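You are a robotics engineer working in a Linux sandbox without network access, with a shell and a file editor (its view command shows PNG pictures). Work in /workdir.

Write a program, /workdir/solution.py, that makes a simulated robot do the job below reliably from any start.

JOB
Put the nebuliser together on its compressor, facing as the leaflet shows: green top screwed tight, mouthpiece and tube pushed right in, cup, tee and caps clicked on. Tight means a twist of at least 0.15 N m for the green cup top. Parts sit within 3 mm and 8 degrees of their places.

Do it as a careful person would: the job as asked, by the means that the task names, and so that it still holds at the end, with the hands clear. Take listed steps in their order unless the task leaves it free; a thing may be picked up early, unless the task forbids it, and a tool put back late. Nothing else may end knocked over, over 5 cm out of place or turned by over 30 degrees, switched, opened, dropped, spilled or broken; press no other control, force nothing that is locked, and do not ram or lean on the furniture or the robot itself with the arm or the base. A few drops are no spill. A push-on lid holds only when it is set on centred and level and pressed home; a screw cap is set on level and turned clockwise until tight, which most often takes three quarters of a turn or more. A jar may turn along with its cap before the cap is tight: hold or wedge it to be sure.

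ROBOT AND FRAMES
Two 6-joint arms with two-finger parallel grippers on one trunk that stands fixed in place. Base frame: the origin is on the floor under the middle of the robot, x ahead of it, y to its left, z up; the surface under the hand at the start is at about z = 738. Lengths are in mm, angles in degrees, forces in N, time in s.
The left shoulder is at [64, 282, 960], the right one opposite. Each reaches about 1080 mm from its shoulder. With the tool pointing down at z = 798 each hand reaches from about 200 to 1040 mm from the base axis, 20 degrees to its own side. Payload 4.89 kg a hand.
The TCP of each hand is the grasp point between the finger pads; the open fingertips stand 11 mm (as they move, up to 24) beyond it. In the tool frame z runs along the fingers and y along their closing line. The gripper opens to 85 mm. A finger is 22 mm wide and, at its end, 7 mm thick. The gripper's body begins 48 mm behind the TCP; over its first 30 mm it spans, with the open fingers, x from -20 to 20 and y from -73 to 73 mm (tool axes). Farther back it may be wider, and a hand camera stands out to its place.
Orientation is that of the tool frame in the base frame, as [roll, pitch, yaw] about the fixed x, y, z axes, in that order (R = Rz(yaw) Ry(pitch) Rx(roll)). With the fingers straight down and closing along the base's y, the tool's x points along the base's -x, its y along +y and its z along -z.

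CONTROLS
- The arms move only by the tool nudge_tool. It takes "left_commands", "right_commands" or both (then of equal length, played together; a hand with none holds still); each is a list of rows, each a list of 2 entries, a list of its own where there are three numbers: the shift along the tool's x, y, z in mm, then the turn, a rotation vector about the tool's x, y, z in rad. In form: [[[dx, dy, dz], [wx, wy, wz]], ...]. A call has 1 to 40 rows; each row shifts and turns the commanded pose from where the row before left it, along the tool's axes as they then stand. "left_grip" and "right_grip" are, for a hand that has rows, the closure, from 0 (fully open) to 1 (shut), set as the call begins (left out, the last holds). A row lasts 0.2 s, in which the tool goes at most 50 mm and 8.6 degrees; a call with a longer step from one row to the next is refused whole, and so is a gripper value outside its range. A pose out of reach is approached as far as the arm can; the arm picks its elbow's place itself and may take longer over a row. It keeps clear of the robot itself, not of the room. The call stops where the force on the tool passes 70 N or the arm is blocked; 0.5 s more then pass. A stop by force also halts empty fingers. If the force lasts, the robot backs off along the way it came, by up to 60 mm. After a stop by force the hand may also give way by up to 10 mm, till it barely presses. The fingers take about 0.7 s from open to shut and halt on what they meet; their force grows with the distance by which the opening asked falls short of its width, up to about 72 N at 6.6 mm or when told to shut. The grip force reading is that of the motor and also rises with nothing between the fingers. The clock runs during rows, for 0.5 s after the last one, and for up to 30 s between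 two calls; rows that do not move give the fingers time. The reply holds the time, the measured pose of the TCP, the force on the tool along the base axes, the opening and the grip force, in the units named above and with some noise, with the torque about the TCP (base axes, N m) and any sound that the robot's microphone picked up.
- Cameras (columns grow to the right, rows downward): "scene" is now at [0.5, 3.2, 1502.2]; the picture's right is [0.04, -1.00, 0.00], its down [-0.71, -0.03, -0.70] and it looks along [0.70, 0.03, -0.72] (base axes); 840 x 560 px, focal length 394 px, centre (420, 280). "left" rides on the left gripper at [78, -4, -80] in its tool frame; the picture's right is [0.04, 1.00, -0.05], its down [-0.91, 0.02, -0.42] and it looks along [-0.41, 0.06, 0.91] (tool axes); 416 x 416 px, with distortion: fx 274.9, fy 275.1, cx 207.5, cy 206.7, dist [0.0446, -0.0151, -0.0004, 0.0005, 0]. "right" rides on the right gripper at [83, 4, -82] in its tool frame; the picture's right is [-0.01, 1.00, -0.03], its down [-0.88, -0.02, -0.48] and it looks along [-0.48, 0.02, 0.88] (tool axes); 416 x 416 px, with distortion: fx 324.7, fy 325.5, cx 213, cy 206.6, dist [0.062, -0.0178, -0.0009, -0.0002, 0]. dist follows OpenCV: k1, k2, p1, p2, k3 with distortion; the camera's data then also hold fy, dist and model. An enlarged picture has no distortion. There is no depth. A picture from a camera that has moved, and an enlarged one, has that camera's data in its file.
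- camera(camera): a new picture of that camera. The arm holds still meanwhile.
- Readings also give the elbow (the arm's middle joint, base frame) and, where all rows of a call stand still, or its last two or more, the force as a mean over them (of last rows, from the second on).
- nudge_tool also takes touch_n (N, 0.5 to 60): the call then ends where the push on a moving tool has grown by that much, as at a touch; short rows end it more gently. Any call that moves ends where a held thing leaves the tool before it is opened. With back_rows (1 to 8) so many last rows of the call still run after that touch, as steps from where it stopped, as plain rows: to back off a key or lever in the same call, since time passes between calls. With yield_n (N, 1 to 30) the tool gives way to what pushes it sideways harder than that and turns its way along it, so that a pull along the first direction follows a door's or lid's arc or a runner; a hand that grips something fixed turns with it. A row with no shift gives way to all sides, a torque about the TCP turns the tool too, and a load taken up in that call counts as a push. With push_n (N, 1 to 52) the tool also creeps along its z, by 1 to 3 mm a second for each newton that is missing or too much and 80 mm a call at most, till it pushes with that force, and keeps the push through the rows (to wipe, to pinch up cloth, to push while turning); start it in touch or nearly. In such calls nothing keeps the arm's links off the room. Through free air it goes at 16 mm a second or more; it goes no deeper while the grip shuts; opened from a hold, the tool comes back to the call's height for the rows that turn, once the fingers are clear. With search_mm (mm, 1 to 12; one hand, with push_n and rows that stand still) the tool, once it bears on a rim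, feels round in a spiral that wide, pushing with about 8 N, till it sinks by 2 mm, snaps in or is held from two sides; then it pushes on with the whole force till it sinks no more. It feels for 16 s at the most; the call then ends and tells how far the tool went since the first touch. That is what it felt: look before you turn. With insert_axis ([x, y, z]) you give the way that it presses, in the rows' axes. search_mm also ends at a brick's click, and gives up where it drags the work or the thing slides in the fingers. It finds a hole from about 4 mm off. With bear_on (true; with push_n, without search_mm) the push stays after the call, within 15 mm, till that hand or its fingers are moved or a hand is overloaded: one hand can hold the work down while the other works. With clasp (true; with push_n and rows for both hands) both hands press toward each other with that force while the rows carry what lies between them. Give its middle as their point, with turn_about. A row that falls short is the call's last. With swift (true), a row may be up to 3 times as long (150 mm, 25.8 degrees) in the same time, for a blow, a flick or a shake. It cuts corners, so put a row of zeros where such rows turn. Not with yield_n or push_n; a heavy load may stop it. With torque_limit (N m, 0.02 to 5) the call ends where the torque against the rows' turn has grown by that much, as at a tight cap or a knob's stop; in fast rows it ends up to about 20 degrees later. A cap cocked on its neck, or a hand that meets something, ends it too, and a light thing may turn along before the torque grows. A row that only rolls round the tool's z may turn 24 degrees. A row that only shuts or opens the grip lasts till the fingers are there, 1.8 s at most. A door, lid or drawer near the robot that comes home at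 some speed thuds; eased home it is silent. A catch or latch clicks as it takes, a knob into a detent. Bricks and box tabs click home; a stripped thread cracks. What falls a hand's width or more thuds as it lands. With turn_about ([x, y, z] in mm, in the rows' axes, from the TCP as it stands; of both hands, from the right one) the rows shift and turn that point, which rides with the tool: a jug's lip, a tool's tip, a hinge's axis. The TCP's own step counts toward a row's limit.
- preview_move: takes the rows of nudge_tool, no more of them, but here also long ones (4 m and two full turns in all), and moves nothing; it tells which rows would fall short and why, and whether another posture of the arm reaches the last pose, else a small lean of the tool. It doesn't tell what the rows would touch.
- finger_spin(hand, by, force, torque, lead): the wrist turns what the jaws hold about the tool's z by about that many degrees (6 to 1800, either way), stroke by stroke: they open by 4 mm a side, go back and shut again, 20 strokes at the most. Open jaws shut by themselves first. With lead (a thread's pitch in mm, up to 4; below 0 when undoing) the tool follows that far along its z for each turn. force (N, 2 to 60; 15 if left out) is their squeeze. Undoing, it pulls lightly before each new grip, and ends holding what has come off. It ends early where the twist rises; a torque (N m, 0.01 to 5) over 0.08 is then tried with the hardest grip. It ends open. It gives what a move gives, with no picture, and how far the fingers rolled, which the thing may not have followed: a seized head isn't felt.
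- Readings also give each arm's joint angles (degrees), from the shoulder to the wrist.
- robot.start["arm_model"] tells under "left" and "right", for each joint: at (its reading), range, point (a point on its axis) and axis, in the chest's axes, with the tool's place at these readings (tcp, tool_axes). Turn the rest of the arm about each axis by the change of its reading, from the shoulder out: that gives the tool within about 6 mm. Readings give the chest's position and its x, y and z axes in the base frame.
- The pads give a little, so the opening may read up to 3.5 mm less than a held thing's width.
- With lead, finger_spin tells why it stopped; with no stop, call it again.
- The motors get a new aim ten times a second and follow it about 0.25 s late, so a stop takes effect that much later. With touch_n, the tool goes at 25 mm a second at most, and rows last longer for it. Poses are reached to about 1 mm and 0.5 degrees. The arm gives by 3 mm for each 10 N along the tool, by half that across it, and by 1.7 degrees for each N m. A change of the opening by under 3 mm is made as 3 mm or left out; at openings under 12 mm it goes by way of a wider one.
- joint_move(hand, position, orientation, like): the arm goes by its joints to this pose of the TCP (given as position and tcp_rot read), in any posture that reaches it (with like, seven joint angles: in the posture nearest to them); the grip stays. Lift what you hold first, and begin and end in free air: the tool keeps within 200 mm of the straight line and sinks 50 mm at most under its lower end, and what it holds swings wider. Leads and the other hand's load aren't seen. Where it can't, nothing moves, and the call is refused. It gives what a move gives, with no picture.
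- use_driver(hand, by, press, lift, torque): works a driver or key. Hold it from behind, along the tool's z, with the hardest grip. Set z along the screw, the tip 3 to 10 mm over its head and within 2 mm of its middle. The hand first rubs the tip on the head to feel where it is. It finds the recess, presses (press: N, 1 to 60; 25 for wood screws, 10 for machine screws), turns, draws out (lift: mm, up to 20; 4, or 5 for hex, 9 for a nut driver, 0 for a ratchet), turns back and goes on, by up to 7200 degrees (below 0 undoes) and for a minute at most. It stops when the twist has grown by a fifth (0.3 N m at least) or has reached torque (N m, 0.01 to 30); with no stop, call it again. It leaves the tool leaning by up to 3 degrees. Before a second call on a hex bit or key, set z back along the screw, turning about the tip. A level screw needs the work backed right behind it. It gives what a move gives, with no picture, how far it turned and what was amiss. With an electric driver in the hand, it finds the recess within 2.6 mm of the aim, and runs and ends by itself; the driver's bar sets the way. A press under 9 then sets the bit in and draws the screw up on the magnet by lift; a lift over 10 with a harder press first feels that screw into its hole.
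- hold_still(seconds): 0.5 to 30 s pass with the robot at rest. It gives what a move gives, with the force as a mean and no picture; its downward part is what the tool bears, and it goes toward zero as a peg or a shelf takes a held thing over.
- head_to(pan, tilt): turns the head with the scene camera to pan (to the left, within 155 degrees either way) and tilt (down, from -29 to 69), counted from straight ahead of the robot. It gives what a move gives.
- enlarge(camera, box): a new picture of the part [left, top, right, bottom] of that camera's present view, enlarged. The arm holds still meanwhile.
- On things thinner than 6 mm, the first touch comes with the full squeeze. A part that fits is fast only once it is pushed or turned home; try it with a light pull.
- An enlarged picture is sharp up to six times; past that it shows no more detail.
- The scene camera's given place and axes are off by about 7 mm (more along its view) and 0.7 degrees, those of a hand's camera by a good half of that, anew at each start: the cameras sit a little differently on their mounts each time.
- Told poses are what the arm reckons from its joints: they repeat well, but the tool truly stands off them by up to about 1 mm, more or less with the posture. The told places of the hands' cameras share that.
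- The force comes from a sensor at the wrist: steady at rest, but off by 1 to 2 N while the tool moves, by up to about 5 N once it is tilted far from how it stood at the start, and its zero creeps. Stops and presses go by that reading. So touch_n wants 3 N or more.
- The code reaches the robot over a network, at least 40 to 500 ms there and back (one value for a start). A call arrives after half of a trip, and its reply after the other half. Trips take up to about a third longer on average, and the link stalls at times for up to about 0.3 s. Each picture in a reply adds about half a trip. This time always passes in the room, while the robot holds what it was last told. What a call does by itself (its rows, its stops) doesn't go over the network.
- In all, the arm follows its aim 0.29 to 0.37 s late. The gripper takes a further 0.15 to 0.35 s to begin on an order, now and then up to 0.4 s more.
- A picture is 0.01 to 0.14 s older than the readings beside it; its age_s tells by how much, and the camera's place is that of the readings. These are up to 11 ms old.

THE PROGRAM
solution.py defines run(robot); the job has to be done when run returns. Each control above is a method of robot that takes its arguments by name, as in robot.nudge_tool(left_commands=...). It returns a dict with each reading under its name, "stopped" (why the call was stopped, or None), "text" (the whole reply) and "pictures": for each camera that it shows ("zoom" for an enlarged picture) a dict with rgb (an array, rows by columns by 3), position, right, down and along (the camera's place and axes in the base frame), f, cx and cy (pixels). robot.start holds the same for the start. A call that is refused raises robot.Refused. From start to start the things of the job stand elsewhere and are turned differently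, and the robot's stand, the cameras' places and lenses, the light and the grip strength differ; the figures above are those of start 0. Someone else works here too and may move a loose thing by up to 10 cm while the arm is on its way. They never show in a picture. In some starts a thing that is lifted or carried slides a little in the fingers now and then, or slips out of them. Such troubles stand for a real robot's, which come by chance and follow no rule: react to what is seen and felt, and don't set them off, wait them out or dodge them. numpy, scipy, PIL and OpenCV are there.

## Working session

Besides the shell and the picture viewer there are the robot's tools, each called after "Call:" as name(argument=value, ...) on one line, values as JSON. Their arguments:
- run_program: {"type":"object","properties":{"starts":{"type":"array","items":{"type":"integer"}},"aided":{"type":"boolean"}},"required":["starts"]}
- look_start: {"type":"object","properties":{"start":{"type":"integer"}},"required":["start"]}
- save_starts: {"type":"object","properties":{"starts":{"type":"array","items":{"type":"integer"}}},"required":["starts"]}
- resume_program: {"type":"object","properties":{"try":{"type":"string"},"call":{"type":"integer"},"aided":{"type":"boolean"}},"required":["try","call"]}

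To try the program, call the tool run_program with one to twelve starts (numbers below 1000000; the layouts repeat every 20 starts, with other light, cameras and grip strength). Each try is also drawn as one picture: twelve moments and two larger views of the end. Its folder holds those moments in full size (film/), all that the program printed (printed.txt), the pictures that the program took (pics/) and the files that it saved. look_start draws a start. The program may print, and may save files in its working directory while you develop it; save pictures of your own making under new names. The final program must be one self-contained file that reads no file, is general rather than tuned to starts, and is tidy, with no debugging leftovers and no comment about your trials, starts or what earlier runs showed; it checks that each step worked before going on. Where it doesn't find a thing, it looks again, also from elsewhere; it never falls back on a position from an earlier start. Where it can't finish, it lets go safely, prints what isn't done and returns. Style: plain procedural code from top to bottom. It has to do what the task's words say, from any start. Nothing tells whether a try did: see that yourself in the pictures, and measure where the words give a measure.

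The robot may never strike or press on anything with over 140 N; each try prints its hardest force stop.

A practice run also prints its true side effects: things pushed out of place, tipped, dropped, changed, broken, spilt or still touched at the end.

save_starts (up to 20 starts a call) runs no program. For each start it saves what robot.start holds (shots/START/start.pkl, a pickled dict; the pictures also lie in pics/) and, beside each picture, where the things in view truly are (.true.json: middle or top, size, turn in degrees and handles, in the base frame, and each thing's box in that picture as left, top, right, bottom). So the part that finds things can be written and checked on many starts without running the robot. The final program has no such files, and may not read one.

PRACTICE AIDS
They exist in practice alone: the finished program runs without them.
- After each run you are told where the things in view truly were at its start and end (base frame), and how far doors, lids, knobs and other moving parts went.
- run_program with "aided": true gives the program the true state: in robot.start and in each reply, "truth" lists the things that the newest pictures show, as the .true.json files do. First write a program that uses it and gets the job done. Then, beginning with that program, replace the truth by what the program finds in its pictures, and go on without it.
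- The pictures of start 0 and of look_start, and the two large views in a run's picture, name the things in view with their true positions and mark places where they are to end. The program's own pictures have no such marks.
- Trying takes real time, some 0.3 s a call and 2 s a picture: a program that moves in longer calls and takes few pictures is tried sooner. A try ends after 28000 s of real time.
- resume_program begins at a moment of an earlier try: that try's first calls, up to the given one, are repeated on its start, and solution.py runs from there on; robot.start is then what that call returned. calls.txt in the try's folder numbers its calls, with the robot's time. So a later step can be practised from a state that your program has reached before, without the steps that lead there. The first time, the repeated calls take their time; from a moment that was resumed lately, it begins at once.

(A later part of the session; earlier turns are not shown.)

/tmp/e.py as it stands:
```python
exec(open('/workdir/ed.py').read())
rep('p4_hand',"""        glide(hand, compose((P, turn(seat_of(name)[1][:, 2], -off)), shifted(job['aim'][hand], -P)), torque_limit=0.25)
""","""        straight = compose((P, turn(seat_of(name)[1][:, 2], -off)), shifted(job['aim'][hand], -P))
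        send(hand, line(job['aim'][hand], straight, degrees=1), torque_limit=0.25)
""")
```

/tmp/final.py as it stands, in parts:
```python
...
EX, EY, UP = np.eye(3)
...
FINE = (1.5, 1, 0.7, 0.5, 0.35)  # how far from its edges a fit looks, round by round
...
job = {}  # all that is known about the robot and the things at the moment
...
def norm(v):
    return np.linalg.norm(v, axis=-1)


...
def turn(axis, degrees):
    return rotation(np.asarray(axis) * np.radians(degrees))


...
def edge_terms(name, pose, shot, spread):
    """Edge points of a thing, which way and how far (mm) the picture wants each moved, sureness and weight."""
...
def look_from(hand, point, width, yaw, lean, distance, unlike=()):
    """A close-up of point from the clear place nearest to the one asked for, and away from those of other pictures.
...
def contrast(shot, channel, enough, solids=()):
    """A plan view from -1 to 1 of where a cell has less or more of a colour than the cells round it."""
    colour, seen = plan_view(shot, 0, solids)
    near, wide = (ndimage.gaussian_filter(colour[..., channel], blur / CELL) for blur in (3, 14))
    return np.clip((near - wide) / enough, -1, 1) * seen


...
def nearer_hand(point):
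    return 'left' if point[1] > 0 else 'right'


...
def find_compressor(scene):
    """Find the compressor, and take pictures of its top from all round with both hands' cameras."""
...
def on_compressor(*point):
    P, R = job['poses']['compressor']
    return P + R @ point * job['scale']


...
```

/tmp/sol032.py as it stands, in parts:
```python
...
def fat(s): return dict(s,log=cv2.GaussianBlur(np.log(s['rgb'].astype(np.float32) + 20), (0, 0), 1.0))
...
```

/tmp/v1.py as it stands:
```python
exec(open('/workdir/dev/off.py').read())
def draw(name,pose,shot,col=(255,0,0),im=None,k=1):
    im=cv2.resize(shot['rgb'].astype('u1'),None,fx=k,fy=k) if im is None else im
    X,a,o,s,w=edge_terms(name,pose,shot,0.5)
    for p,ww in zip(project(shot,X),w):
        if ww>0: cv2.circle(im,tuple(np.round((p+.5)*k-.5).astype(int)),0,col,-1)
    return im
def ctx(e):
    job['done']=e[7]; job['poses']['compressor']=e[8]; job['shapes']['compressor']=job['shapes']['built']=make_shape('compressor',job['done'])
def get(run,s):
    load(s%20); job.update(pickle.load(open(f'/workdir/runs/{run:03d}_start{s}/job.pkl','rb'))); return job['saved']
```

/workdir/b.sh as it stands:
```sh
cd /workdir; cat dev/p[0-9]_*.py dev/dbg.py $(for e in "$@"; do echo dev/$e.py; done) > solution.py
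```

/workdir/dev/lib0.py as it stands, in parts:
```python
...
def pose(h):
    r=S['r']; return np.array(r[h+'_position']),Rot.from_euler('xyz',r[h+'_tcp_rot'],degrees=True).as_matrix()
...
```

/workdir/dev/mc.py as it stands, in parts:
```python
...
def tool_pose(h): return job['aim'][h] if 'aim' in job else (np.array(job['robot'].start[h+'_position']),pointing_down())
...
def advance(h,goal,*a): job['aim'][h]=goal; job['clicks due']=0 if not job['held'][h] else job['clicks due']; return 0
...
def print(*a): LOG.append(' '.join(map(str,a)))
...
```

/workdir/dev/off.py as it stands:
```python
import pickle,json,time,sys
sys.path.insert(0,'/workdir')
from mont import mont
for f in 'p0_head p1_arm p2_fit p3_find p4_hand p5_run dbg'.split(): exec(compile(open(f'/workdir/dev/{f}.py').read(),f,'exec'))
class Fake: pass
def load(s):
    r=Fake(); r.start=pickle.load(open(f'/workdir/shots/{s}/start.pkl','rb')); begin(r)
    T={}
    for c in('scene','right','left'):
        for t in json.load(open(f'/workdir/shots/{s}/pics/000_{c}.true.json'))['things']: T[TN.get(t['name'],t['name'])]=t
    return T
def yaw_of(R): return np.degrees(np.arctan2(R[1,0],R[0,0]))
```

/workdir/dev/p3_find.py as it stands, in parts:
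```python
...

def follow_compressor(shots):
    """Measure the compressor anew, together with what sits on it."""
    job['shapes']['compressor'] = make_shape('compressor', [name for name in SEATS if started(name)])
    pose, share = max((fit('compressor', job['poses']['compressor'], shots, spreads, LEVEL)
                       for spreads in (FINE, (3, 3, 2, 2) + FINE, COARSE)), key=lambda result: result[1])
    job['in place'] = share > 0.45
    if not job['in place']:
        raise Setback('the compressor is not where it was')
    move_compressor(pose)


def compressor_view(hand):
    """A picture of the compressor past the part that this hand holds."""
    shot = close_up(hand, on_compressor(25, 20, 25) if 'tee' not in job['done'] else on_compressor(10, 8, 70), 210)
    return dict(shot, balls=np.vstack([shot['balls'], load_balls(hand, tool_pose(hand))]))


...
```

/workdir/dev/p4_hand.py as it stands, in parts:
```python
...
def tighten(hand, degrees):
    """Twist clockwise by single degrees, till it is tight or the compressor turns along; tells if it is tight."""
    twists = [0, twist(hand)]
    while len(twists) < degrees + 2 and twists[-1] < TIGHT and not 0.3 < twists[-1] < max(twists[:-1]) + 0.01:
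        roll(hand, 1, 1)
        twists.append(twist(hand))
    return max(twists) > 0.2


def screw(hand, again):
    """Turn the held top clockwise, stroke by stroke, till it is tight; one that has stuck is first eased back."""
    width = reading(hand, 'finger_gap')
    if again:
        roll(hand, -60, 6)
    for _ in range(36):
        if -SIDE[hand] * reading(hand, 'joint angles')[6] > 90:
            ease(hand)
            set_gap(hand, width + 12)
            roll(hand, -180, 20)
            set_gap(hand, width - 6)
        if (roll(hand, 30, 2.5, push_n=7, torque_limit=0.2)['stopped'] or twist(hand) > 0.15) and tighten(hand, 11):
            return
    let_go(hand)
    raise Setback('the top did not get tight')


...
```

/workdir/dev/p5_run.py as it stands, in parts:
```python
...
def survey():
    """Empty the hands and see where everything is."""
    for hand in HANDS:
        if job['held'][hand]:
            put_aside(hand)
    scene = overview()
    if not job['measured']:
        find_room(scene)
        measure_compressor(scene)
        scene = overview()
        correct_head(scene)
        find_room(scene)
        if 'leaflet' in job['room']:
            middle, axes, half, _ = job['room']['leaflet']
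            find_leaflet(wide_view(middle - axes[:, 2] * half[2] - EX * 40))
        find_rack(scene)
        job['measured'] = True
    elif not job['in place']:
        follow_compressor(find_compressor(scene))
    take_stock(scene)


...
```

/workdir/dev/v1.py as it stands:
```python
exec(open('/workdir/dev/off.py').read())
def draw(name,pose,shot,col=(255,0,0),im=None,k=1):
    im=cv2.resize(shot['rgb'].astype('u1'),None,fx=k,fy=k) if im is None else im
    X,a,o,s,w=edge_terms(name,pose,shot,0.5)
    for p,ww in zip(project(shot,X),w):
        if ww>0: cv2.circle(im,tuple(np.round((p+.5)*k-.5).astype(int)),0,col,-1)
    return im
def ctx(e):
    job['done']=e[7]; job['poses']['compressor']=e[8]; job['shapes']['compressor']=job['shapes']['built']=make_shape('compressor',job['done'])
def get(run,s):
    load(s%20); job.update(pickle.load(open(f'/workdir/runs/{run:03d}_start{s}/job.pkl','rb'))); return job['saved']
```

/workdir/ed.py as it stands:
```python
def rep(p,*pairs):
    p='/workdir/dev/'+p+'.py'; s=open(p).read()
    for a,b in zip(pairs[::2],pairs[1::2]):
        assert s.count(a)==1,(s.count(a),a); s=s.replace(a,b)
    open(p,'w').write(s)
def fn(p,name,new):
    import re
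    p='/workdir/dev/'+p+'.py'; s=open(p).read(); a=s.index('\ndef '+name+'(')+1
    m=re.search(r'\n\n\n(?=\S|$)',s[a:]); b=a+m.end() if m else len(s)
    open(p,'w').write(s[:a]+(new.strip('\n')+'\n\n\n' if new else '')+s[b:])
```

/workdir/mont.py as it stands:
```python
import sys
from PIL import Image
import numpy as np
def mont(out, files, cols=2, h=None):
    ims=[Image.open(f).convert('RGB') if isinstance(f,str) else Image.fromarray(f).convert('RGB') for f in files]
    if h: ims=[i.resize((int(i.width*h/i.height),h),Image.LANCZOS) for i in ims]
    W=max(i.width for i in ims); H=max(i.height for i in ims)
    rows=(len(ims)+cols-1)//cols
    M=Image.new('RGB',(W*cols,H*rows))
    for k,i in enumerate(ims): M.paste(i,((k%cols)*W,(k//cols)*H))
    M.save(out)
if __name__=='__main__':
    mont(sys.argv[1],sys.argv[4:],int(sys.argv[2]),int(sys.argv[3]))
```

```bash
cd /workdir && python - <<'E'
exec(open('/workdir/ed.py').read())
rep('p3_find','''def follow_compressor(shots):''','''def faces_so(pose, shots):
    """Whether the vents and the filter lie as this pose of the compressor has them; its round tower fits any turn."""
    X, _, _, sure, weight = map(np.concatenate, zip(*[edge_terms('compressor', pose, shot, FINE[-1]) for shot in shots]))
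    weight = weight * (norm((X - pose[0])[:, :2]) > 30) * (X[:, 2] < pose[0][2] + 35)
    return sure @ weight + 10 > (0.47 if job['fussy'] else 0.3) * weight.sum()


def follow_compressor(shots):''',
"job['in place'] = share > 0.45\n","job['in place'] = share > 0.45 and faces_so(pose, shots)\n",
'''    X, _, _, sure, weight = map(np.concatenate, zip(*[edge_terms('compressor', pose, shot, FINE[-1]) for shot in shots]))
''','''    terms = [edge_terms('compressor', pose, shot, FINE[-1]) for shot in shots]
    X, _, _, sure, weight = map(np.concatenate, zip(*terms))
''',
'''def compressor_view(hand):''','''def check_compressor(scene):
    """See from well above that the compressor still stands where it did, and else find it anew."""
    point = on_compressor(20, 10, 30)
    if job['in place']:
        with suppress(Setback):
            follow_compressor([look_from(nearer_hand(point), point, 220, 0, -10, 330)])
    if not job['in place']:
        follow_compressor(find_compressor(scene))


def compressor_view(hand):''')
rep('p5_run','''    elif not job['in place']:
        follow_compressor(find_compressor(scene))
''','''    else:
        check_compressor(scene)
''')
rep('p4_hand','''    """Twist clockwise by single degrees, till it is tight or the compressor turns along; tells if it is tight."""
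''','''    """Twist clockwise by single degrees, till the top is tight or the compressor turns along; tells if it is tight.

    The hand bears down meanwhile, which holds the compressor to the table.
    """
    advance(hand, tool_pose(hand), -UP, 10, 3)
''','push_n=7, torque_limit','push_n=10, torque_limit')
E
cat dev/p[0-9]_*.py | awk 'length>120'; sh b.sh; timeout 200 python dev/mc.py - 601 602 > /tmp/x.log; cat /tmp/x.log
```

```text
601 ok 8s 
602 ok 17s 
```

Call:
run_program(starts=[315,306,308,42016,335,326,328,331])

```text
start 315: the program ran to its end; ended at 1464 s after 1095 calls; force stops 0; side effects: none; picture: runs/040_start315/film.png
truly, at the start (base frame, mm): nebuliser compressor middle [618.0, -19.0, 791.0], turned -173.0 degrees; felt filter middle [765.0, 177.0, 758.0], turned -111.0 degrees; blue jet baffle middle [468.0, 196.0, 769.0], turned -157.0 degrees; mouthpiece middle [668.0, -278.0, 764.0], turned -21.0 degrees; ribbed tube middle [831.0, -278.0, 760.0], turned -179.0 degrees; filter cover middle [722.0, -114.0, 759.0], turned 19.0 degrees; nebuliser cup middle [504.0, 294.0, 766.0], turned 41.0 degrees; green cup top middle [382.0, 226.0, 766.0], turned -40.0 degrees; white tee piece middle [576.0, 165.0, 761.0], turned -104.0 degrees; orange valve cap middle [460.0, -132.0, 754.0], turned 95.0 degrees; drying rack middle [700.0, -231.0, 756.0], turned -82.0 degrees
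truly, at the end (base frame, mm): nebuliser compressor middle [541.0, -3.0, 791.0], turned 180.0 degrees; felt filter middle [483.0, -37.0, 824.0], turned -157.0 degrees; mouthpiece middle [609.0, 1.0, 911.0], turned 180.0 degrees; ribbed tube middle [495.0, 1.0, 910.0], turned 180.0 degrees; filter cover middle [483.0, -36.0, 826.0], turned 0.0 degrees; nebuliser cup middle [564.0, 1.0, 846.0], turned 133.0 degrees; green cup top middle [564.0, 1.0, 878.0], turned 170.0 degrees; white tee piece middle [564.0, 1.0, 909.0], turned 180.0 degrees; orange valve cap middle [564.0, 1.0, 934.0], turned 99.0 degrees
filter: the compressor is not measured well
The nebuliser is put together.

start 306: the program ran to its end; ended at 1579 s after 1264 calls; force stops 0; side effects: none; picture: runs/040_start306/film.png
truly, at the start (base frame, mm): nebuliser compressor middle [771.0, -146.0, 791.0], turned 84.0 degrees; felt filter middle [957.0, 197.0, 758.0], turned 169.0 degrees; blue jet baffle middle [661.0, -4.0, 769.0], turned 2.0 degrees; mouthpiece middle [746.0, -324.0, 765.0], turned -119.0 degrees; ribbed tube middle [808.0, -444.0, 763.0], turned -4.0 degrees; filter cover middle [568.0, -439.0, 760.0], turned -55.0 degrees; nebuliser cup middle [751.0, 38.0, 767.0], turned 180.0 degrees; green cup top middle [675.0, 247.0, 766.0], turned -43.0 degrees; white tee piece middle [864.0, 7.0, 762.0], turned 4.0 degrees; orange valve cap middle [637.0, -299.0, 754.0], turned 157.0 degrees; drying rack middle [757.0, -362.0, 756.0], turned -119.0 degrees; nebuliser leaflet middle [1024.0, -187.0, 874.0], turned -90.0 degrees
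truly, at the end (base frame, mm): nebuliser compressor middle [771.0, -147.0, 791.0], turned 81.0 degrees; felt filter middle [748.0, -85.0, 825.0], turned 145.0 degrees; blue jet baffle middle [771.0, -170.0, 861.0], turned -7.0 degrees; mouthpiece middle [764.0, -215.0, 912.0], turned 80.0 degrees; ribbed tube middle [783.0, -102.0, 913.0], turned 80.0 degrees; filter cover middle [748.0, -84.0, 827.0], turned -99.0 degrees; nebuliser cup middle [772.0, -171.0, 847.0], turned 138.0 degrees; green cup top middle [772.0, -171.0, 879.0], turned -147.0 degrees; white tee piece middle [772.0, -171.0, 910.0], turned 81.0 degrees; orange valve cap middle [772.0, -171.0, 936.0], turned 164.0 degrees
tube: no hand can hold the tee
The nebuliser is put together.

start 308: the program ran to its end; ended at 1359 s after 1104 calls; force stops 0; side effects: none; picture: runs/040_start308/film.png
truly, at the start (base frame, mm): nebuliser compressor middle [613.0, 59.0, 776.0], turned -106.0 degrees; felt filter middle [722.0, -305.0, 742.0], turned 88.0 degrees; blue jet baffle middle [416.0, 234.0, 754.0], turned 174.0 degrees; mouthpiece middle [518.0, -302.0, 744.0], turned 38.0 degrees; ribbed tube middle [790.0, -225.0, 745.0], turned 84.0 degrees; filter cover middle [455.0, -192.0, 744.0], turned -128.0 degrees; nebuliser cup middle [447.0, 173.0, 751.0], turned 8.0 degrees; green cup top middle [762.0, 103.0, 750.0], turned -3.0 degrees; white tee piece middle [551.0, 244.0, 746.0], turned 81.0 degrees; orange valve cap middle [781.0, 345.0, 738.0], turned 76.0 degrees; drying rack middle [678.0, -197.0, 740.0], turned -92.0 degrees
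truly, at the end (base frame, mm): nebuliser compressor middle [612.0, 58.0, 776.0], turned -106.0 degrees; mouthpiece middle [626.0, 125.0, 897.0], turned -105.0 degrees; ribbed tube middle [596.0, 14.0, 897.0], turned -105.0 degrees; filter cover middle [628.0, -7.0, 812.0], turned -106.0 degrees; nebuliser cup middle [614.0, 82.0, 832.0], turned -34.0 degrees; green cup top middle [614.0, 82.0, 864.0], turned -82.0 degrees; white tee piece middle [614.0, 82.0, 895.0], turned 75.0 degrees; orange valve cap middle [614.0, 82.0, 921.0], turned 47.0 degrees
mouthpiece: no clear way for the left hand
mouthpiece: no clear way for the left hand
The nebuliser is put together.

start 42016: the program ran to its end; ended at 1285 s after 1153 calls; force stops 0; side effects: none; picture: runs/040_start42016/film.png
truly, at the start (base frame, mm): nebuliser compressor middle [667.0, -128.0, 785.0], turned -8.0 degrees; felt filter middle [758.0, 147.0, 751.0], turned 49.0 degrees; blue jet baffle middle [841.0, -41.0, 762.0], turned -127.0 degrees; mouthpiece middle [779.0, -198.0, 753.0], turned -102.0 degrees; ribbed tube middle [746.0, -315.0, 753.0], turned 86.0 degrees; filter cover middle [463.0, -64.0, 753.0], turned 69.0 degrees; nebuliser cup middle [702.0, 58.0, 760.0], turned -109.0 degrees; green cup top middle [624.0, 172.0, 759.0], turned 80.0 degrees; white tee piece middle [602.0, 293.0, 769.0], turned -175.0 degrees; orange valve cap middle [669.0, -242.0, 747.0], turned -103.0 degrees; drying rack middle [658.0, -355.0, 749.0], turned -79.0 degrees
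truly, at the end (base frame, mm): nebuliser compressor middle [668.0, -129.0, 785.0], turned -9.0 degrees; felt filter middle [730.0, -104.0, 819.0], turned 25.0 degrees; blue jet baffle middle [644.0, -129.0, 855.0], turned -150.0 degrees; mouthpiece middle [599.0, -122.0, 907.0], turned -9.0 degrees; ribbed tube middle [713.0, -140.0, 907.0], turned -9.0 degrees; filter cover middle [731.0, -104.0, 821.0], turned -10.0 degrees; nebuliser cup middle [644.0, -129.0, 841.0], turned -70.0 degrees; green cup top middle [644.0, -129.0, 874.0], turned -18.0 degrees; white tee piece middle [644.0, -129.0, 905.0], turned 171.0 degrees; orange valve cap middle [644.0, -129.0, 931.0], turned -126.0 degrees
mouthpiece: the mouthpiece did not slide onto its seat
The nebuliser is put together.

start 335: the program ran to its end; ended at 1373 s after 1129 calls; force stops 0; side effects: none; picture: runs/040_start335/film.png
truly, at the start (base frame, mm): nebuliser compressor middle [618.0, -19.0, 791.0], turned -173.0 degrees; felt filter middle [765.0, 177.0, 758.0], turned -111.0 degrees; blue jet baffle middle [468.0, 196.0, 769.0], turned -157.0 degrees; mouthpiece middle [668.0, -278.0, 764.0], turned -21.0 degrees; ribbed tube middle [831.0, -278.0, 760.0], turned -179.0 degrees; filter cover middle [722.0, -114.0, 759.0], turned 19.0 degrees; nebuliser cup middle [504.0, 294.0, 766.0], turned 41.0 degrees; green cup top middle [382.0, 226.0, 766.0], turned -40.0 degrees; white tee piece middle [576.0, 165.0, 761.0], turned -104.0 degrees; orange valve cap middle [460.0, -132.0, 754.0], turned 95.0 degrees; drying rack middle [700.0, -231.0, 756.0], turned -82.0 degrees; nebuliser leaflet middle [916.0, 142.0, 878.0], turned -93.0 degrees
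truly, at the end (base frame, mm): nebuliser compressor middle [618.0, -16.0, 791.0], turned -176.0 degrees; felt filter middle [563.0, -53.0, 824.0], turned -138.0 degrees; blue jet baffle middle [640.0, -11.0, 860.0], turned -167.0 degrees; mouthpiece middle [686.0, -8.0, 911.0], turned -177.0 degrees; ribbed tube middle [572.0, -15.0, 911.0], turned -176.0 degrees; filter cover middle [563.0, -53.0, 826.0], turned 4.0 degrees; nebuliser cup middle [641.0, -11.0, 846.0], turned -149.0 degrees; green cup top middle [641.0, -11.0, 878.0], turned 173.0 degrees; white tee piece middle [641.0, -11.0, 909.0], turned -177.0 degrees; orange valve cap middle [641.0, -11.0, 934.0], turned 102.0 degrees
cup: the cup slipped out of the fingers
The nebuliser is put together.

start 326: the program ran to its end; ended at 1434 s after 1225 calls; force stops 0; side effects: none; picture: runs/040_start326/film.png
truly, at the start (base frame, mm): nebuliser compressor middle [771.0, -146.0, 791.0], turned 84.0 degrees; felt filter middle [957.0, 197.0, 758.0], turned 169.0 degrees; blue jet baffle middle [661.0, -3.0, 769.0], turned 2.0 degrees; mouthpiece middle [746.0, -324.0, 765.0], turned -119.0 degrees; ribbed tube middle [808.0, -444.0, 763.0], turned -4.0 degrees; filter cover middle [568.0, -439.0, 760.0], turned -55.0 degrees; nebuliser cup middle [751.0, 38.0, 767.0], turned 180.0 degrees; green cup top middle [675.0, 248.0, 766.0], turned -43.0 degrees; white tee piece middle [836.0, 8.0, 761.0], turned 13.0 degrees; orange valve cap middle [637.0, -299.0, 754.0], turned 157.0 degrees; drying rack middle [757.0, -362.0, 756.0], turned -119.0 degrees
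truly, at the end (base frame, mm): nebuliser compressor middle [772.0, -146.0, 791.0], turned 83.0 degrees; felt filter middle [747.0, -84.0, 825.0], turned 147.0 degrees; blue jet baffle middle [773.0, -170.0, 861.0], turned -5.0 degrees; mouthpiece middle [768.0, -215.0, 912.0], turned 83.0 degrees; ribbed tube middle [782.0, -101.0, 912.0], turned 83.0 degrees; filter cover middle [747.0, -84.0, 827.0], turned -98.0 degrees; nebuliser cup middle [773.0, -170.0, 847.0], turned 107.0 degrees; green cup top middle [773.0, -170.0, 879.0], turned -147.0 degrees; white tee piece middle [773.0, -170.0, 910.0], turned -97.0 degrees; orange valve cap middle [773.0, -170.0, 936.0], turned 166.0 degrees
cover: the cover is not where it was
The nebuliser is put together.

start 328: the program ran to its end; ended at 4038 s after 3597 calls; force stops 15, the hardest at 187 N; side effects: none; picture: runs/040_start328/film.png
truly, at the start (base frame, mm): nebuliser compressor middle [613.0, 60.0, 776.0], turned -106.0 degrees; felt filter middle [722.0, -304.0, 742.0], turned 88.0 degrees; blue jet baffle middle [415.0, 234.0, 754.0], turned 174.0 degrees; mouthpiece middle [518.0, -302.0, 744.0], turned 38.0 degrees; ribbed tube middle [790.0, -225.0, 745.0], turned 84.0 degrees; filter cover middle [455.0, -192.0, 744.0], turned -128.0 degrees; nebuliser cup middle [447.0, 173.0, 751.0], turned 8.0 degrees; green cup top middle [762.0, 103.0, 750.0], turned -3.0 degrees; white tee piece middle [531.0, 264.0, 746.0], turned 89.0 degrees; orange valve cap middle [781.0, 345.0, 738.0], turned 77.0 degrees; drying rack middle [679.0, -197.0, 740.0], turned -92.0 degrees
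truly, at the end (base frame, mm): nebuliser compressor middle [613.0, 60.0, 776.0], turned -106.0 degrees; felt filter middle [630.0, -6.0, 810.0], turned 104.0 degrees; blue jet baffle middle [415.0, 234.0, 754.0], turned 174.0 degrees; mouthpiece middle [518.0, -302.0, 744.0], turned 38.0 degrees; ribbed tube middle [790.0, -225.0, 745.0], turned 84.0 degrees; filter cover middle [455.0, -192.0, 744.0], turned -128.0 degrees; nebuliser cup middle [447.0, 173.0, 751.0], turned 8.0 degrees; green cup top middle [762.0, 103.0, 750.0], turned -3.0 degrees; white tee piece middle [531.0, 264.0, 746.0], turned 89.0 degrees; orange valve cap middle [781.0, 345.0, 738.0], turned 77.0 degrees
cover: the cover is not found
cover: the cover is not found
cover: the cover is not found
cover: the cover is not found
cover: the cover is not found
cover: the cover is not found
cover: the cover is not found
cover: the cover is not found
cover: the cover is not found
cover: the cover is not found
Not done: cover, cup, baffle, top, tee, cap, mouthpiece, tube, last check of the top

start 331: the simulator could not run this start; take another
```

```bash
cd /workdir; grep -n -v "rec .* scene" runs/040_start328/log.txt | cut -c1-220 | head -90
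```

```text
1:cal 0.67 0.7s 0.9691 [615.38  83.73 799.93] [ 1.6  -5.01 -3.7  -0.07  0.14 -0.17] [ 0.54 -2.65  0.49  0.07 -0.06  0.24]
2:   fit find_rack rack d [-7.5  3.3  0. ] [ 0.  -0.   0.5] 0.43 
3:   fit find_rack rack d [-7.5  3.2  0. ] [ 0.  -0.   0.5] 0.69 
4:   fit find_rack rack d [-13.6  -4.2  -0. ] [-0.   0.  -1.2] 0.17 
8:   rec cap left 2 [795. 352. 732.] -> [781.1 345.5 738.1] (4, -1) 0.78 col 0.61 0.2s
12:   rec top left 2 [772. 105. 732.] -> [761.4 103.3 751.1] (1, -3) 0.74 col 0.62 0.4s
17:   rec baffle right 2 [ 791. -231.  732.] -> [ 795.5 -238.5  740.4] (105, 9) 0.35 col 0.22 0.2s
18:   rec baffle right 2 [ 795. -191.  732.] -> [ 789.3 -187.4  746.7] (94, -179) 0.44 col 0.27 0.2s
19:   rec baffle right 2 [ 794. -192.  732.] -> [ 799.6 -191.9  740.3] (99, 164) 0.34 col 0.22 0.2s
22:   rec tube right 2 [ 797. -228.  732.] -> [ 790.1 -224.6  744.5] (90, 174) 0.74 col 0.77 1.5s
29:   rec filter right 2 [ 727. -308.  732.] -> [ 721.7 -304.1  741.7] (0, 0) 0.77 col 0.82 0.1s
38:   rec cup left 1 [ 650. -112.  732.] -> [ 644.1 -134.8  755.6] (0, 0) 0.00 col 0.00 0.1s
39:   rec cup left 1 [ 700. -110.  732.] -> [ 704.2 -138.5  751. ] (90, 85) 0.00 col 0.00 0.1s
40:   rec cover left 1 [ 648. -112.  732.] -> [ 640.7 -134.   747.7] (90, 76) 0.00 col 0.00 0.1s
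41:   rec cover left 1 [ 708. -114.  732.] -> [ 716.6 -136.3  747.7] (90, -12) 0.00 col 0.00 0.1s
42:   rec cover left 1 [ 676. -112.  732.] -> [ 662.2 -130.8  747.7] (90, -175) 0.01 col 0.01 0.1s
43:   rec cover left 1 [ 624. -124.  732.] -> [ 617.4 -133.9  747.7] (90, 81) 0.48 col 0.54 0.1s
44:   rec cover left 1 [ 734. -172.  732.] -> [ 741.4 -186.4  747.7] (90, -91) 0.45 col 0.51 0.1s
45:   rec cover left 1 [ 734. -122.  732.] -> [ 742.7 -141.7  747.7] (90, -90) 0.45 col 0.52 0.1s
46:   rec cover right 2 [ 617. -134.  732.] -> [ 636.3 -151.3  750.8] (79, 88) 0.00 col 0.00 0.3s
47:   rec cover right 2 [ 741. -186.  732.] -> [ 744.5 -209.6  730.7] (112, -89) 0.32 col 0.50 0.3s
48:   rec cover right 2 [ 743. -142.  732.] -> [ 746.8 -163.3  728.5] (113, -91) 0.32 col 0.63 0.3s
49:   rec cover left 1 [774. 134. 732.] -> [760.6 120.2 747.7] (90, 164) 0.01 col 0.00 0.1s
50:   rec cover left 1 [608. 168. 732.] -> [601.9 147.  747.7] (90, 175) 0.39 col 0.23 0.1s
51:   rec cover left 1 [748. 142. 732.] -> [726.4 125.5 747.7] (90, -32) 0.43 col 0.21 0.1s
52:   rec cover left 2 [726. 126. 732.] -> [751.3 104.8 743.4] (109, -133) 0.00 col 0.00 0.3s
53:   rec cover left 2 [602. 147. 732.] -> [596.4 138.7 740.5] (102, -112) 0.30 col 0.20 0.3s
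54:   rec cup right 1 [ 636. -118.  732.] -> [ 638.5 -139.9  755.6] (180, 0) 0.00 col 0.00 0.1s
55:   rec cover right 1 [ 632. -120.  732.] -> [ 641.4 -136.3  747.7] (90, 180) 0.00 col 0.00 0.1s
56:   rec cover right 1 [ 678. -118.  732.] -> [ 671.8 -113.8  747.7] (90, -1) 0.52 col 0.42 0.1s
57:   rec cover right 1 [ 706. -118.  732.] -> [ 704.9 -114.6  747.7] (90, -1) 0.53 col 0.39 0.1s
58:   rec cover right 1 [ 654. -268.  732.] -> [ 637.  -244.9  747.7] (90, 8) 0.00 col 0.00 0.1s
59:   rec cover right 1 [ 730. -166.  732.] -> [ 735.7 -162.1  747.7] (90, -115) 0.25 col 0.42 0.1s
60:   rec cover right 1 [ 682. -268.  732.] -> [ 687.4 -275.7  747.7] (90, 174) 0.27 col 0.60 0.1s
61:   rec cover right 2 [ 705. -115.  732.] -> [ 701.  -133.5  753.8] (75, 7) 0.13 col 0.12 0.3s
62:   rec cover right 2 [ 672. -114.  732.] -> [ 654.3 -131.8  755.5] (105, -179) 0.27 col 0.21 0.3s
63:   rec cover right 2 [ 687. -276.  732.] -> [ 709.8 -255.5  736.6] (115, 0) 0.03 col 0.02 0.3s
64:   rec cover left 1 [1050.  392.  732.] -> [1072.   380.5  747.7] (90, 170) 0.00 col 0.00 0.1s
65:   rec cover left 1 [780. 130. 732.] -> [763.3 113.5 743.8] (0, 19) 0.00 col 0.00 0.1s
66:   rec cover left 1 [792. 106. 732.] -> [771.2 105.1 743.8] (0, 79) 0.00 col 0.00 0.1s
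67:   rec cover left 1 [ 814. -158.  732.] -> [ 796.1 -176.1  747.7] (90, -101) 0.13 col 0.05 0.1s
68:   rec cover left 1 [754. 138. 732.] -> [754.9 117.5 747.7] (90, -178) 0.04 col 0.02 0.1s
69:   rec cover left 1 [794. 362. 732.] -> [782.3 345.4 743.8] (180, 159) 0.02 col 0.01 0.1s
70:   rec cup right 1 [ 650. -124.  732.] -> [ 649.6 -120.4  751. ] (90, 178) 0.21 col 0.18 0.1s
71:   rec cup right 1 [ 736. -136.  732.] -> [ 709.9 -149.3  751. ] (90, 84) 0.00 col 0.00 0.1s
72:   rec cup right 1 [ 700. -122.  732.] -> [ 709.8 -148.9  751. ] (90, 85) 0.00 col 0.00 0.1s
73:   rec cup right 1 [ 738. -176.  732.] -> [ 755.7 -194.2  751. ] (90, 86) 0.23 col 0.18 0.1s
74:   rec cup right 1 [ 670. -274.  732.] -> [ 663.8 -289.6  751. ] (90, 178) 0.44 col 0.32 0.1s
75:   rec cup right 1 [ 628. -174.  732.] -> [ 650.1 -155.7  751. ] (90, 0) 0.00 col 0.00 0.1s
76:   rec cup right 2 [ 664. -290.  732.] -> [ 685.4 -288.7  749.6] (100, 178) 0.10 col 0.13 0.4s
77:   rec cover right 1 [ 736. -174.  732.] -> [ 718.8 -189.6  747.7] (90, 89) 0.00 col 0.00 0.1s
78:   rec cover right 1 [ 736. -202.  732.] -> [ 718.8 -189.6  747.7] (90, 89) 0.00 col 0.00 0.1s
79:   rec cover right 1 [ 654. -124.  732.] -> [ 648.  -140.7  747.7] (90, -178) 0.00 col 0.00 0.1s
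80:   rec cover right 1 [ 736. -230.  732.] -> [ 718.2 -217.8  747.7] (90, 89) 0.00 col 0.00 0.1s
81:   rec cover right 1 [ 698. -124.  732.] -> [ 712.6 -116.5  747.7] (90, -2) 0.27 col 0.76 0.1s
82:   rec cover right 1 [ 734. -260.  732.] -> [ 717.1 -251.9  747.7] (90, 88) 0.00 col 0.00 0.1s
83:   rec cover right 2 [ 713. -117.  732.] -> [ 702.3 -133.5  754.3] (75, 6) 0.15 col 0.14 0.3s
84:   rec baffle left 2 [621.  56. 800.] -> [663.2  95.4 813.3] (92, 157) 0.00 col 0.00 0.9s
85:   rec tee left 2 [621.  56. 800.] -> [663.7  86.9 812.4] (81, -14) 0.30 col 0.61 6.9s
86:   rec mouthpiece left 2 [621.  56. 800.] -> [664.1  90.2 814. ] (72, -28) 0.32 col 0.58 7.4s
87:   rec cup left 2 [621.  56. 800.] -> [666.8  91.6 815.2] (98, 167) 0.09 col 0.07 1.3s
88:   rec cover left 2 [621.  56. 800.] -> [663.1  87.  812.7] (92, 168) 0.16 col 0.11 1.4s
89:  plan 387 filter seat right lean 0>0 tip [ 0.   0.  11.3] room 8.0
90:   fit take filter d [-0.3 -0.2 -0. ] [-0.  0. -0.] 0.76 
91:  grip filter -2.4 16.6
92:   fit take filter d [ 0.1  0.4 -0. ] [ 0.   0.  -0.1] 0.69 
93:   fit has_slid filter d [ 0.6 -0.  -0.6] [0.2 0.3 0.1] 0.70 
94:   fit has_slid filter d [ 0.3 -0.1 -0. ] [0.3 0.2 0. ] 0.71 
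95:   fit has_slid filter d [ 1.2 -0.  -1.3] [ 0.1 -0.1  0. ] 0.73 
96:   fit follow_compressor compressor d [0.1 0.2 0. ] [ 0.  -0.  -0.1] 0.76 
97:   fit follow_compressor compressor d [0.1 0.2 0. ] [ 0.  -0.  -0.1] 0.77 
98:   fit follow_compressor compressor d [0.1 0.2 0. ] [ 0.  -0.  -0.1] 0.77 
99:  adv 423 7 short 0.1 F 9.5 aside 1.6
100:   fit follow_compressor compressor d [-0.2 -0.1  0. ] [ 0. -0.  0.] 0.77 
101:   fit follow_compressor compressor d [-0.2 -0.1  0. ] [ 0. -0.  0.] 0.77 
102:   fit follow_compressor compressor d [-0.2 -0.1  0. ] [ 0. -0.  0.] 0.77 
103:   fit inspect filter d [ 0.3  0.  -0.1] [-0.1 -0.2 -0.6] 0.67 [ 0.3 -0.   0. ] ax [ 0.2 -0. ] yaw -59.0
104:   fit inspect filter d [0.4 0.  0.5] [-0.1 -0.2 -0.6] 0.67 [ 0.3 -0.   0. ] ax [ 0.2 -0. ] yaw -59.0
105:   fit inspect filter d [0.2 0.1 0.3] [ 0.7 -0.4 -0.5] 0.68 [0.6 0.1 0.2] ax [ 0.3 -0.8] yaw -59.2
106:DONE filter 437 464.7 
107:cover: the cover is not found
108:   fit follow_compressor compressor d [-0.1 -0.4 -0. ] [ 0. -0.  0.] 0.71 
109:   fit follow_compressor compressor d [-0.1 -0.4 -0. ] [ 0.  -0.   0.1] 0.71 
110:   fit follow_compressor compressor d [-0.1 -0.4 -0. ] [ 0.  -0.   0.1] 0.71 
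122:   rec cup left 1 [ 650. -112.  732.] -> [ 643.8 -135.2  755.6] (0, 0) 0.00 col 0.00 0.1s
123:   rec cup left 1 [ 702. -110.  732.] -> [ 704.  -137.7  751. ] (90, 86) 0.00 col 0.00 0.1s
124:   rec cover left 1 [ 648. -112.  732.] -> [ 646.4 -132.5  747.7] (90, -176) 0.00 col 0.00 0.1s
125:   rec cover left 1 [ 702. -114.  732.] -> [ 718.9 -134.4  747.7] (90, -180) 0.00 col 0.00 0.1s
126:   rec cover left 1 [ 730. -116.  732.] -> [ 742.8 -135.9  747.7] (90, -92) 0.42 col 0.60 0.1s
127:   rec cover left 1 [ 676. -106.  732.] -> [ 656.9 -115.8  743.8] (0, -2) 0.28 col 0.42 0.1s
```

View /workdir/runs/040_start328/film.png

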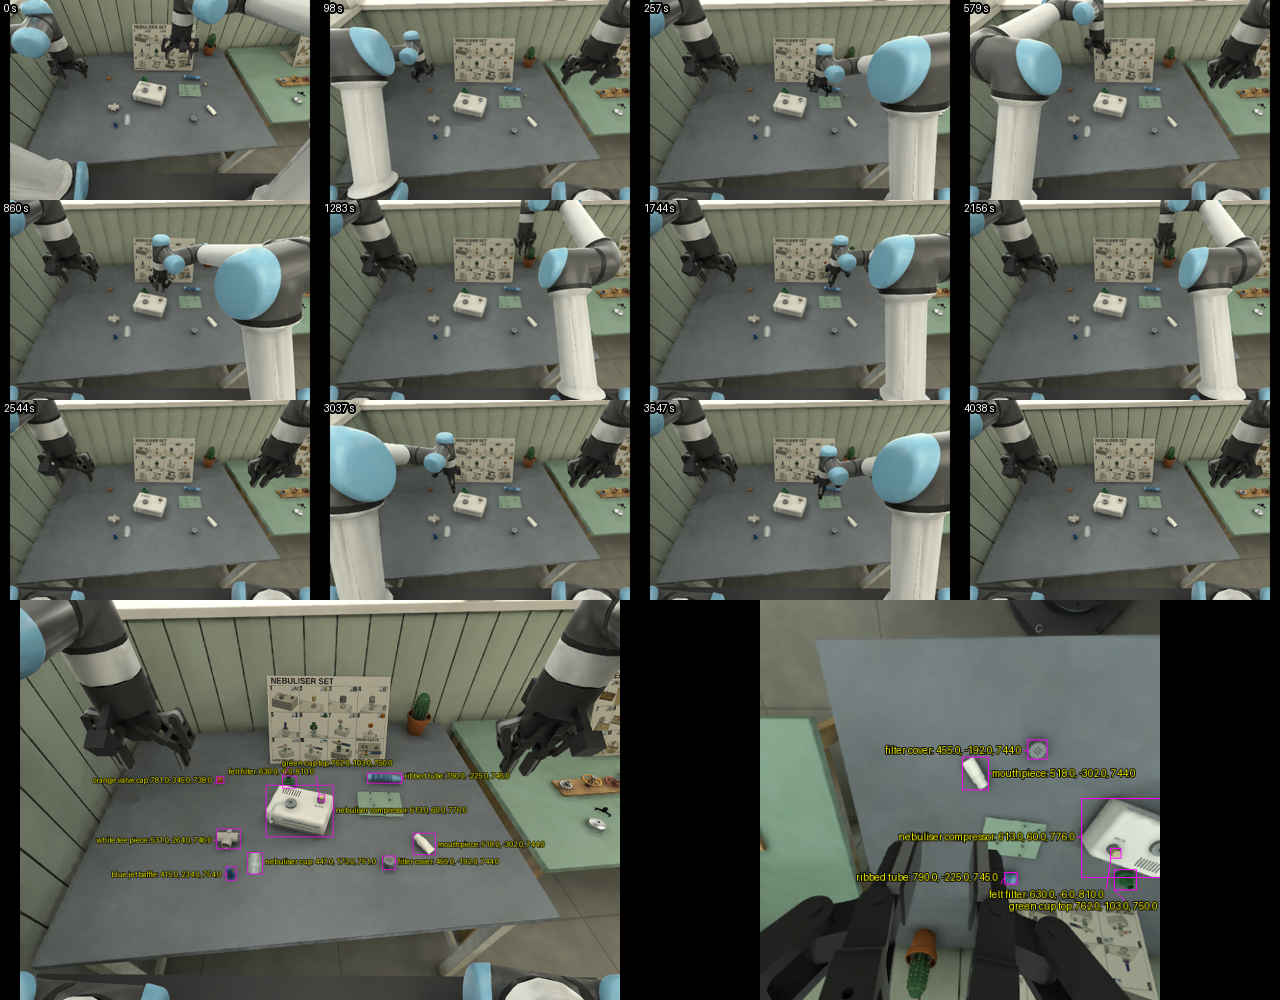

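```bash
cd /workdir && grep -n "passed its limit" runs/040_start328/log.txt | cut -c1-130 | head -4; cat > /tmp/v44.py <<'E'
exec(open('/workdir/dev/v1.py').read())
ims=[]
for st in (328,308):
    S=get(40,st); m,A,h,_=job['table top']; print(st,m,yaw_of(A),job['table'],{k:v[0].round() for k,v in job['room'].items()})
    sc=fat([e[1] for e in S if e[0]=='scene'][1])
    a=cv2.resize(sc['rgb'][:,:,::-1],None,fx=.3,fy=.3,interpolation=cv2.INTER_AREA)
    c=contrast(sc,2,0.008)[::-1,::-1]; b=contrast(sc,0,0.06)[::-1,::-1]
    ims.append(np.hstack([a]+[cv2.cvtColor(cv2.resize(((x+1)*127).astype('u1'),(549,336),interpolation=cv2.INTER_AREA),cv2.COLOR_GRAY2BGR) for x in (c,b)]))
cv2.imwrite('/tmp/v44.png',np.vstack(ims))
E
python /tmp/v44.py; ls -la runs/040_start328/job.pkl; df -h /workdir | tail -1
```

```text
364:   ! 1110 stopped in row 5 (left hand): the force on the tool passed its limit at 86 N (the readings are from after the stop);
365:OFF left 5 [-21.08   8.84   2.33] [0.71 2.87 1.17] [-6.5, 68.5, 0.0, 28.5, 128.9, 86.1, -7.3] stopped in row 5 (left hand): th
377:   ! 1142 stopped in row 17 (left hand): the force on the tool passed its limit at 135 N (the readings are from after the stop
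378:OFF left 17 [-21.41  -1.78   1.03] [0.42 2.48 0.65] [-4.7, 72.6, 0.0, 30.6, 135.5, 85.9, -7.0] stopped in row 17 (left hand): 
328 [1008.    102.    732.09] 4.0 732.0912001973005 {'table': array([1008.,  102.,  682.]), 'side wall': array([958., 812., 732.]), 'back wall': array([1532.,  139.,  732.]), 'plant': array([1090., -400.,  852.]), 'leaflet': array([977., -28., 875.])}
308 [660.    74.   732.05] 6.000000000000001 732.0487939252864 {'table': array([660.,  74., 682.]), 'side wall': array([586., 782., 732.]), 'back wall': array([1182.,  129.,  732.]), 'plant': array([1090., -402.,  852.]), 'leaflet': array([977., -36., 875.])}
-rw-r--r-- 1 agent agent 428028158 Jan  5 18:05 runs/040_start328/job.pkl
/dev/vda        252G   37G   46G  45% /
```

View /tmp/v44.png

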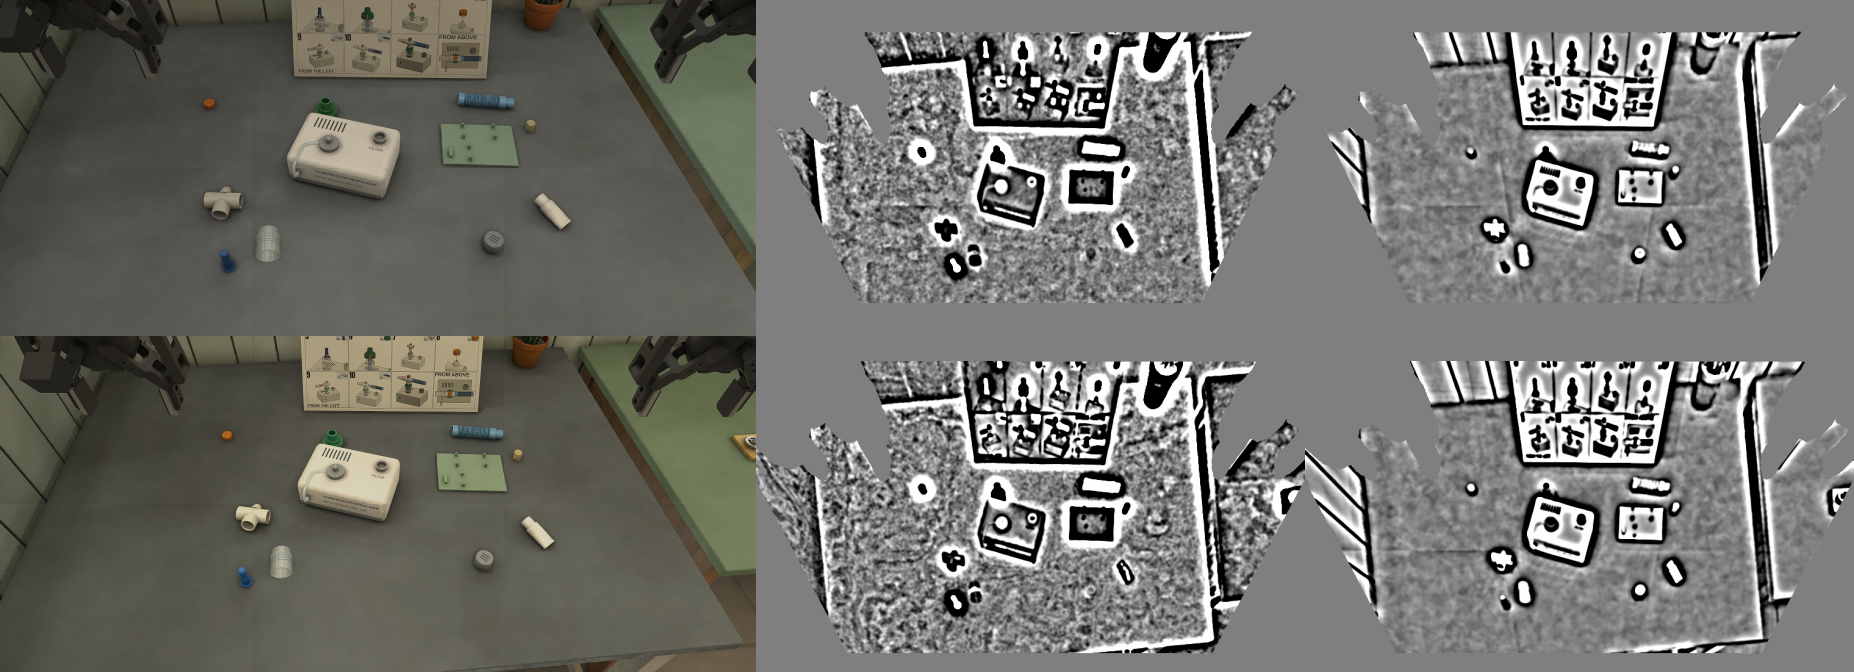

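```bash
cd /workdir; cat > /tmp/v45.py <<'E'
import glob,json,re,pickle,numpy as np,os
F={}
for f in glob.glob('/workdir/runs/*/pics/000_scene.json')+glob.glob('/workdir/shots/*/pics/000_scene.json'):
    st=int(re.findall(r'(\d+)/pics',f)[0]); d=json.load(open(f))
    try: F[st]=(d['f'],d['cx'],d['cy'],d['position'][2],*[json.load(open(f.replace('scene',h)))['f'] for h in('left','right')])
    except Exception: pass
A=np.array(list(F.values())); print(len(A),'\n',np.percentile(A,[0,5,50,95,100],axis=0).round(1)); print(F[328],F[308],sorted(F,key=lambda s:-F[s][0])[:8])
T={}
for f in sorted(glob.glob('/workdir/runs/0[234]*/job_filter.pkl')):
    st=int(re.findall(r'start(\d+)',f)[0]); j=pickle.load(open(f,'rb'))
    if 'table top' in j:
        m,R,h,_=j['table top']; T.setdefault(st%20,set()).add((int(m[0]),int(m[1]),round(np.degrees(np.arctan2(R[1,0],R[0,0])))))
for L in sorted(T): a=np.array(list(T[L])); print(L,len(a),a.min(0),a.max(0))
for st in (328,308):
    f=sorted(glob.glob(f'/workdir/runs/040_start{st}/pics/0*scene.json'))[1]; print(json.load(open(f)))
E
python /tmp/v45.py; python mont.py /tmp/m.png 2 560 $(ls runs/040_start328/pics/0*scene.png | sed -n 2p) $(ls runs/040_start308/pics/0*scene.png | sed -n 2p)
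```

```text
172 
 [[ 314.1  420.   280.  1491.6  263.1  258.9]
 [ 319.6  420.   280.  1492.9  272.9  270.5]
 [ 374.1  420.   280.  1498.4  305.6  302.7]
 [ 431.3  420.   280.  1503.8  336.7  336.1]
 [ 435.9  420.   280.  1517.8  353.3  350.8]]
(435.5, 420.0, 280.0, 1493.4, 296.0, 267.4) (393.3, 420.0, 280.0, 1493.8, 287.2, 303.7) [272, 201, 328, 287, 113, 208, 224, 241]
0 4 [806 -28  -4] [812  -8  -4]
1 7 [654  -6  -3] [812  12  -2]
2 7 [698  10   4] [706  22   5]
3 5 [704  28   0] [716  46   1]
4 3 [814  24   0] [818  40   0]
5 2 [742  36  -2] [750  44  -2]
6 6 [ 750 -134   -7] [ 756 -128   -6]
7 5 [ 748 -114   -8] [756 -96  -6]
8 4 [660  66   4] [1008  102    6]
9 4 [758  14  -1] [762  22   0]
10 5 [748 -94  -7] [754 -84  -6]
11 4 [698  -2  -1] [890  10   0]
12 5 [742 -60  -4] [750 -40  -2]
13 3 [756  34  -2] [768  42  -2]
14 5 [650  60   4] [752  66   4]
15 6 [630   8   2] [678  20   3]
16 8 [ 672 -106   -6] [696 -94  -4]
17 5 [704  32   4] [716  46   4]
18 6 [780  -8  -3] [792  14  -2]
19 6 [744  30   4] [752  40   5]
{'position': [-1.6, 0.1, 1498.9], 'right': [0.0014, -1.0, 0.0], 'down': [-0.7422, -0.001, -0.6701], 'along': [0.6701, 0.0009, -0.7422], 'f': 435.5, 'cx': 420.0, 'cy': 280.0, 'age_s': 0.019}
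{'position': [-1.8, -0.2, 1498.6], 'right': [-0.0021, -1.0, 0.0], 'down': [-0.7445, 0.0016, -0.6677], 'along': [0.6677, -0.0015, -0.7445], 'f': 393.3, 'cx': 420.0, 'cy': 280.0, 'age_s': 0.121}
```

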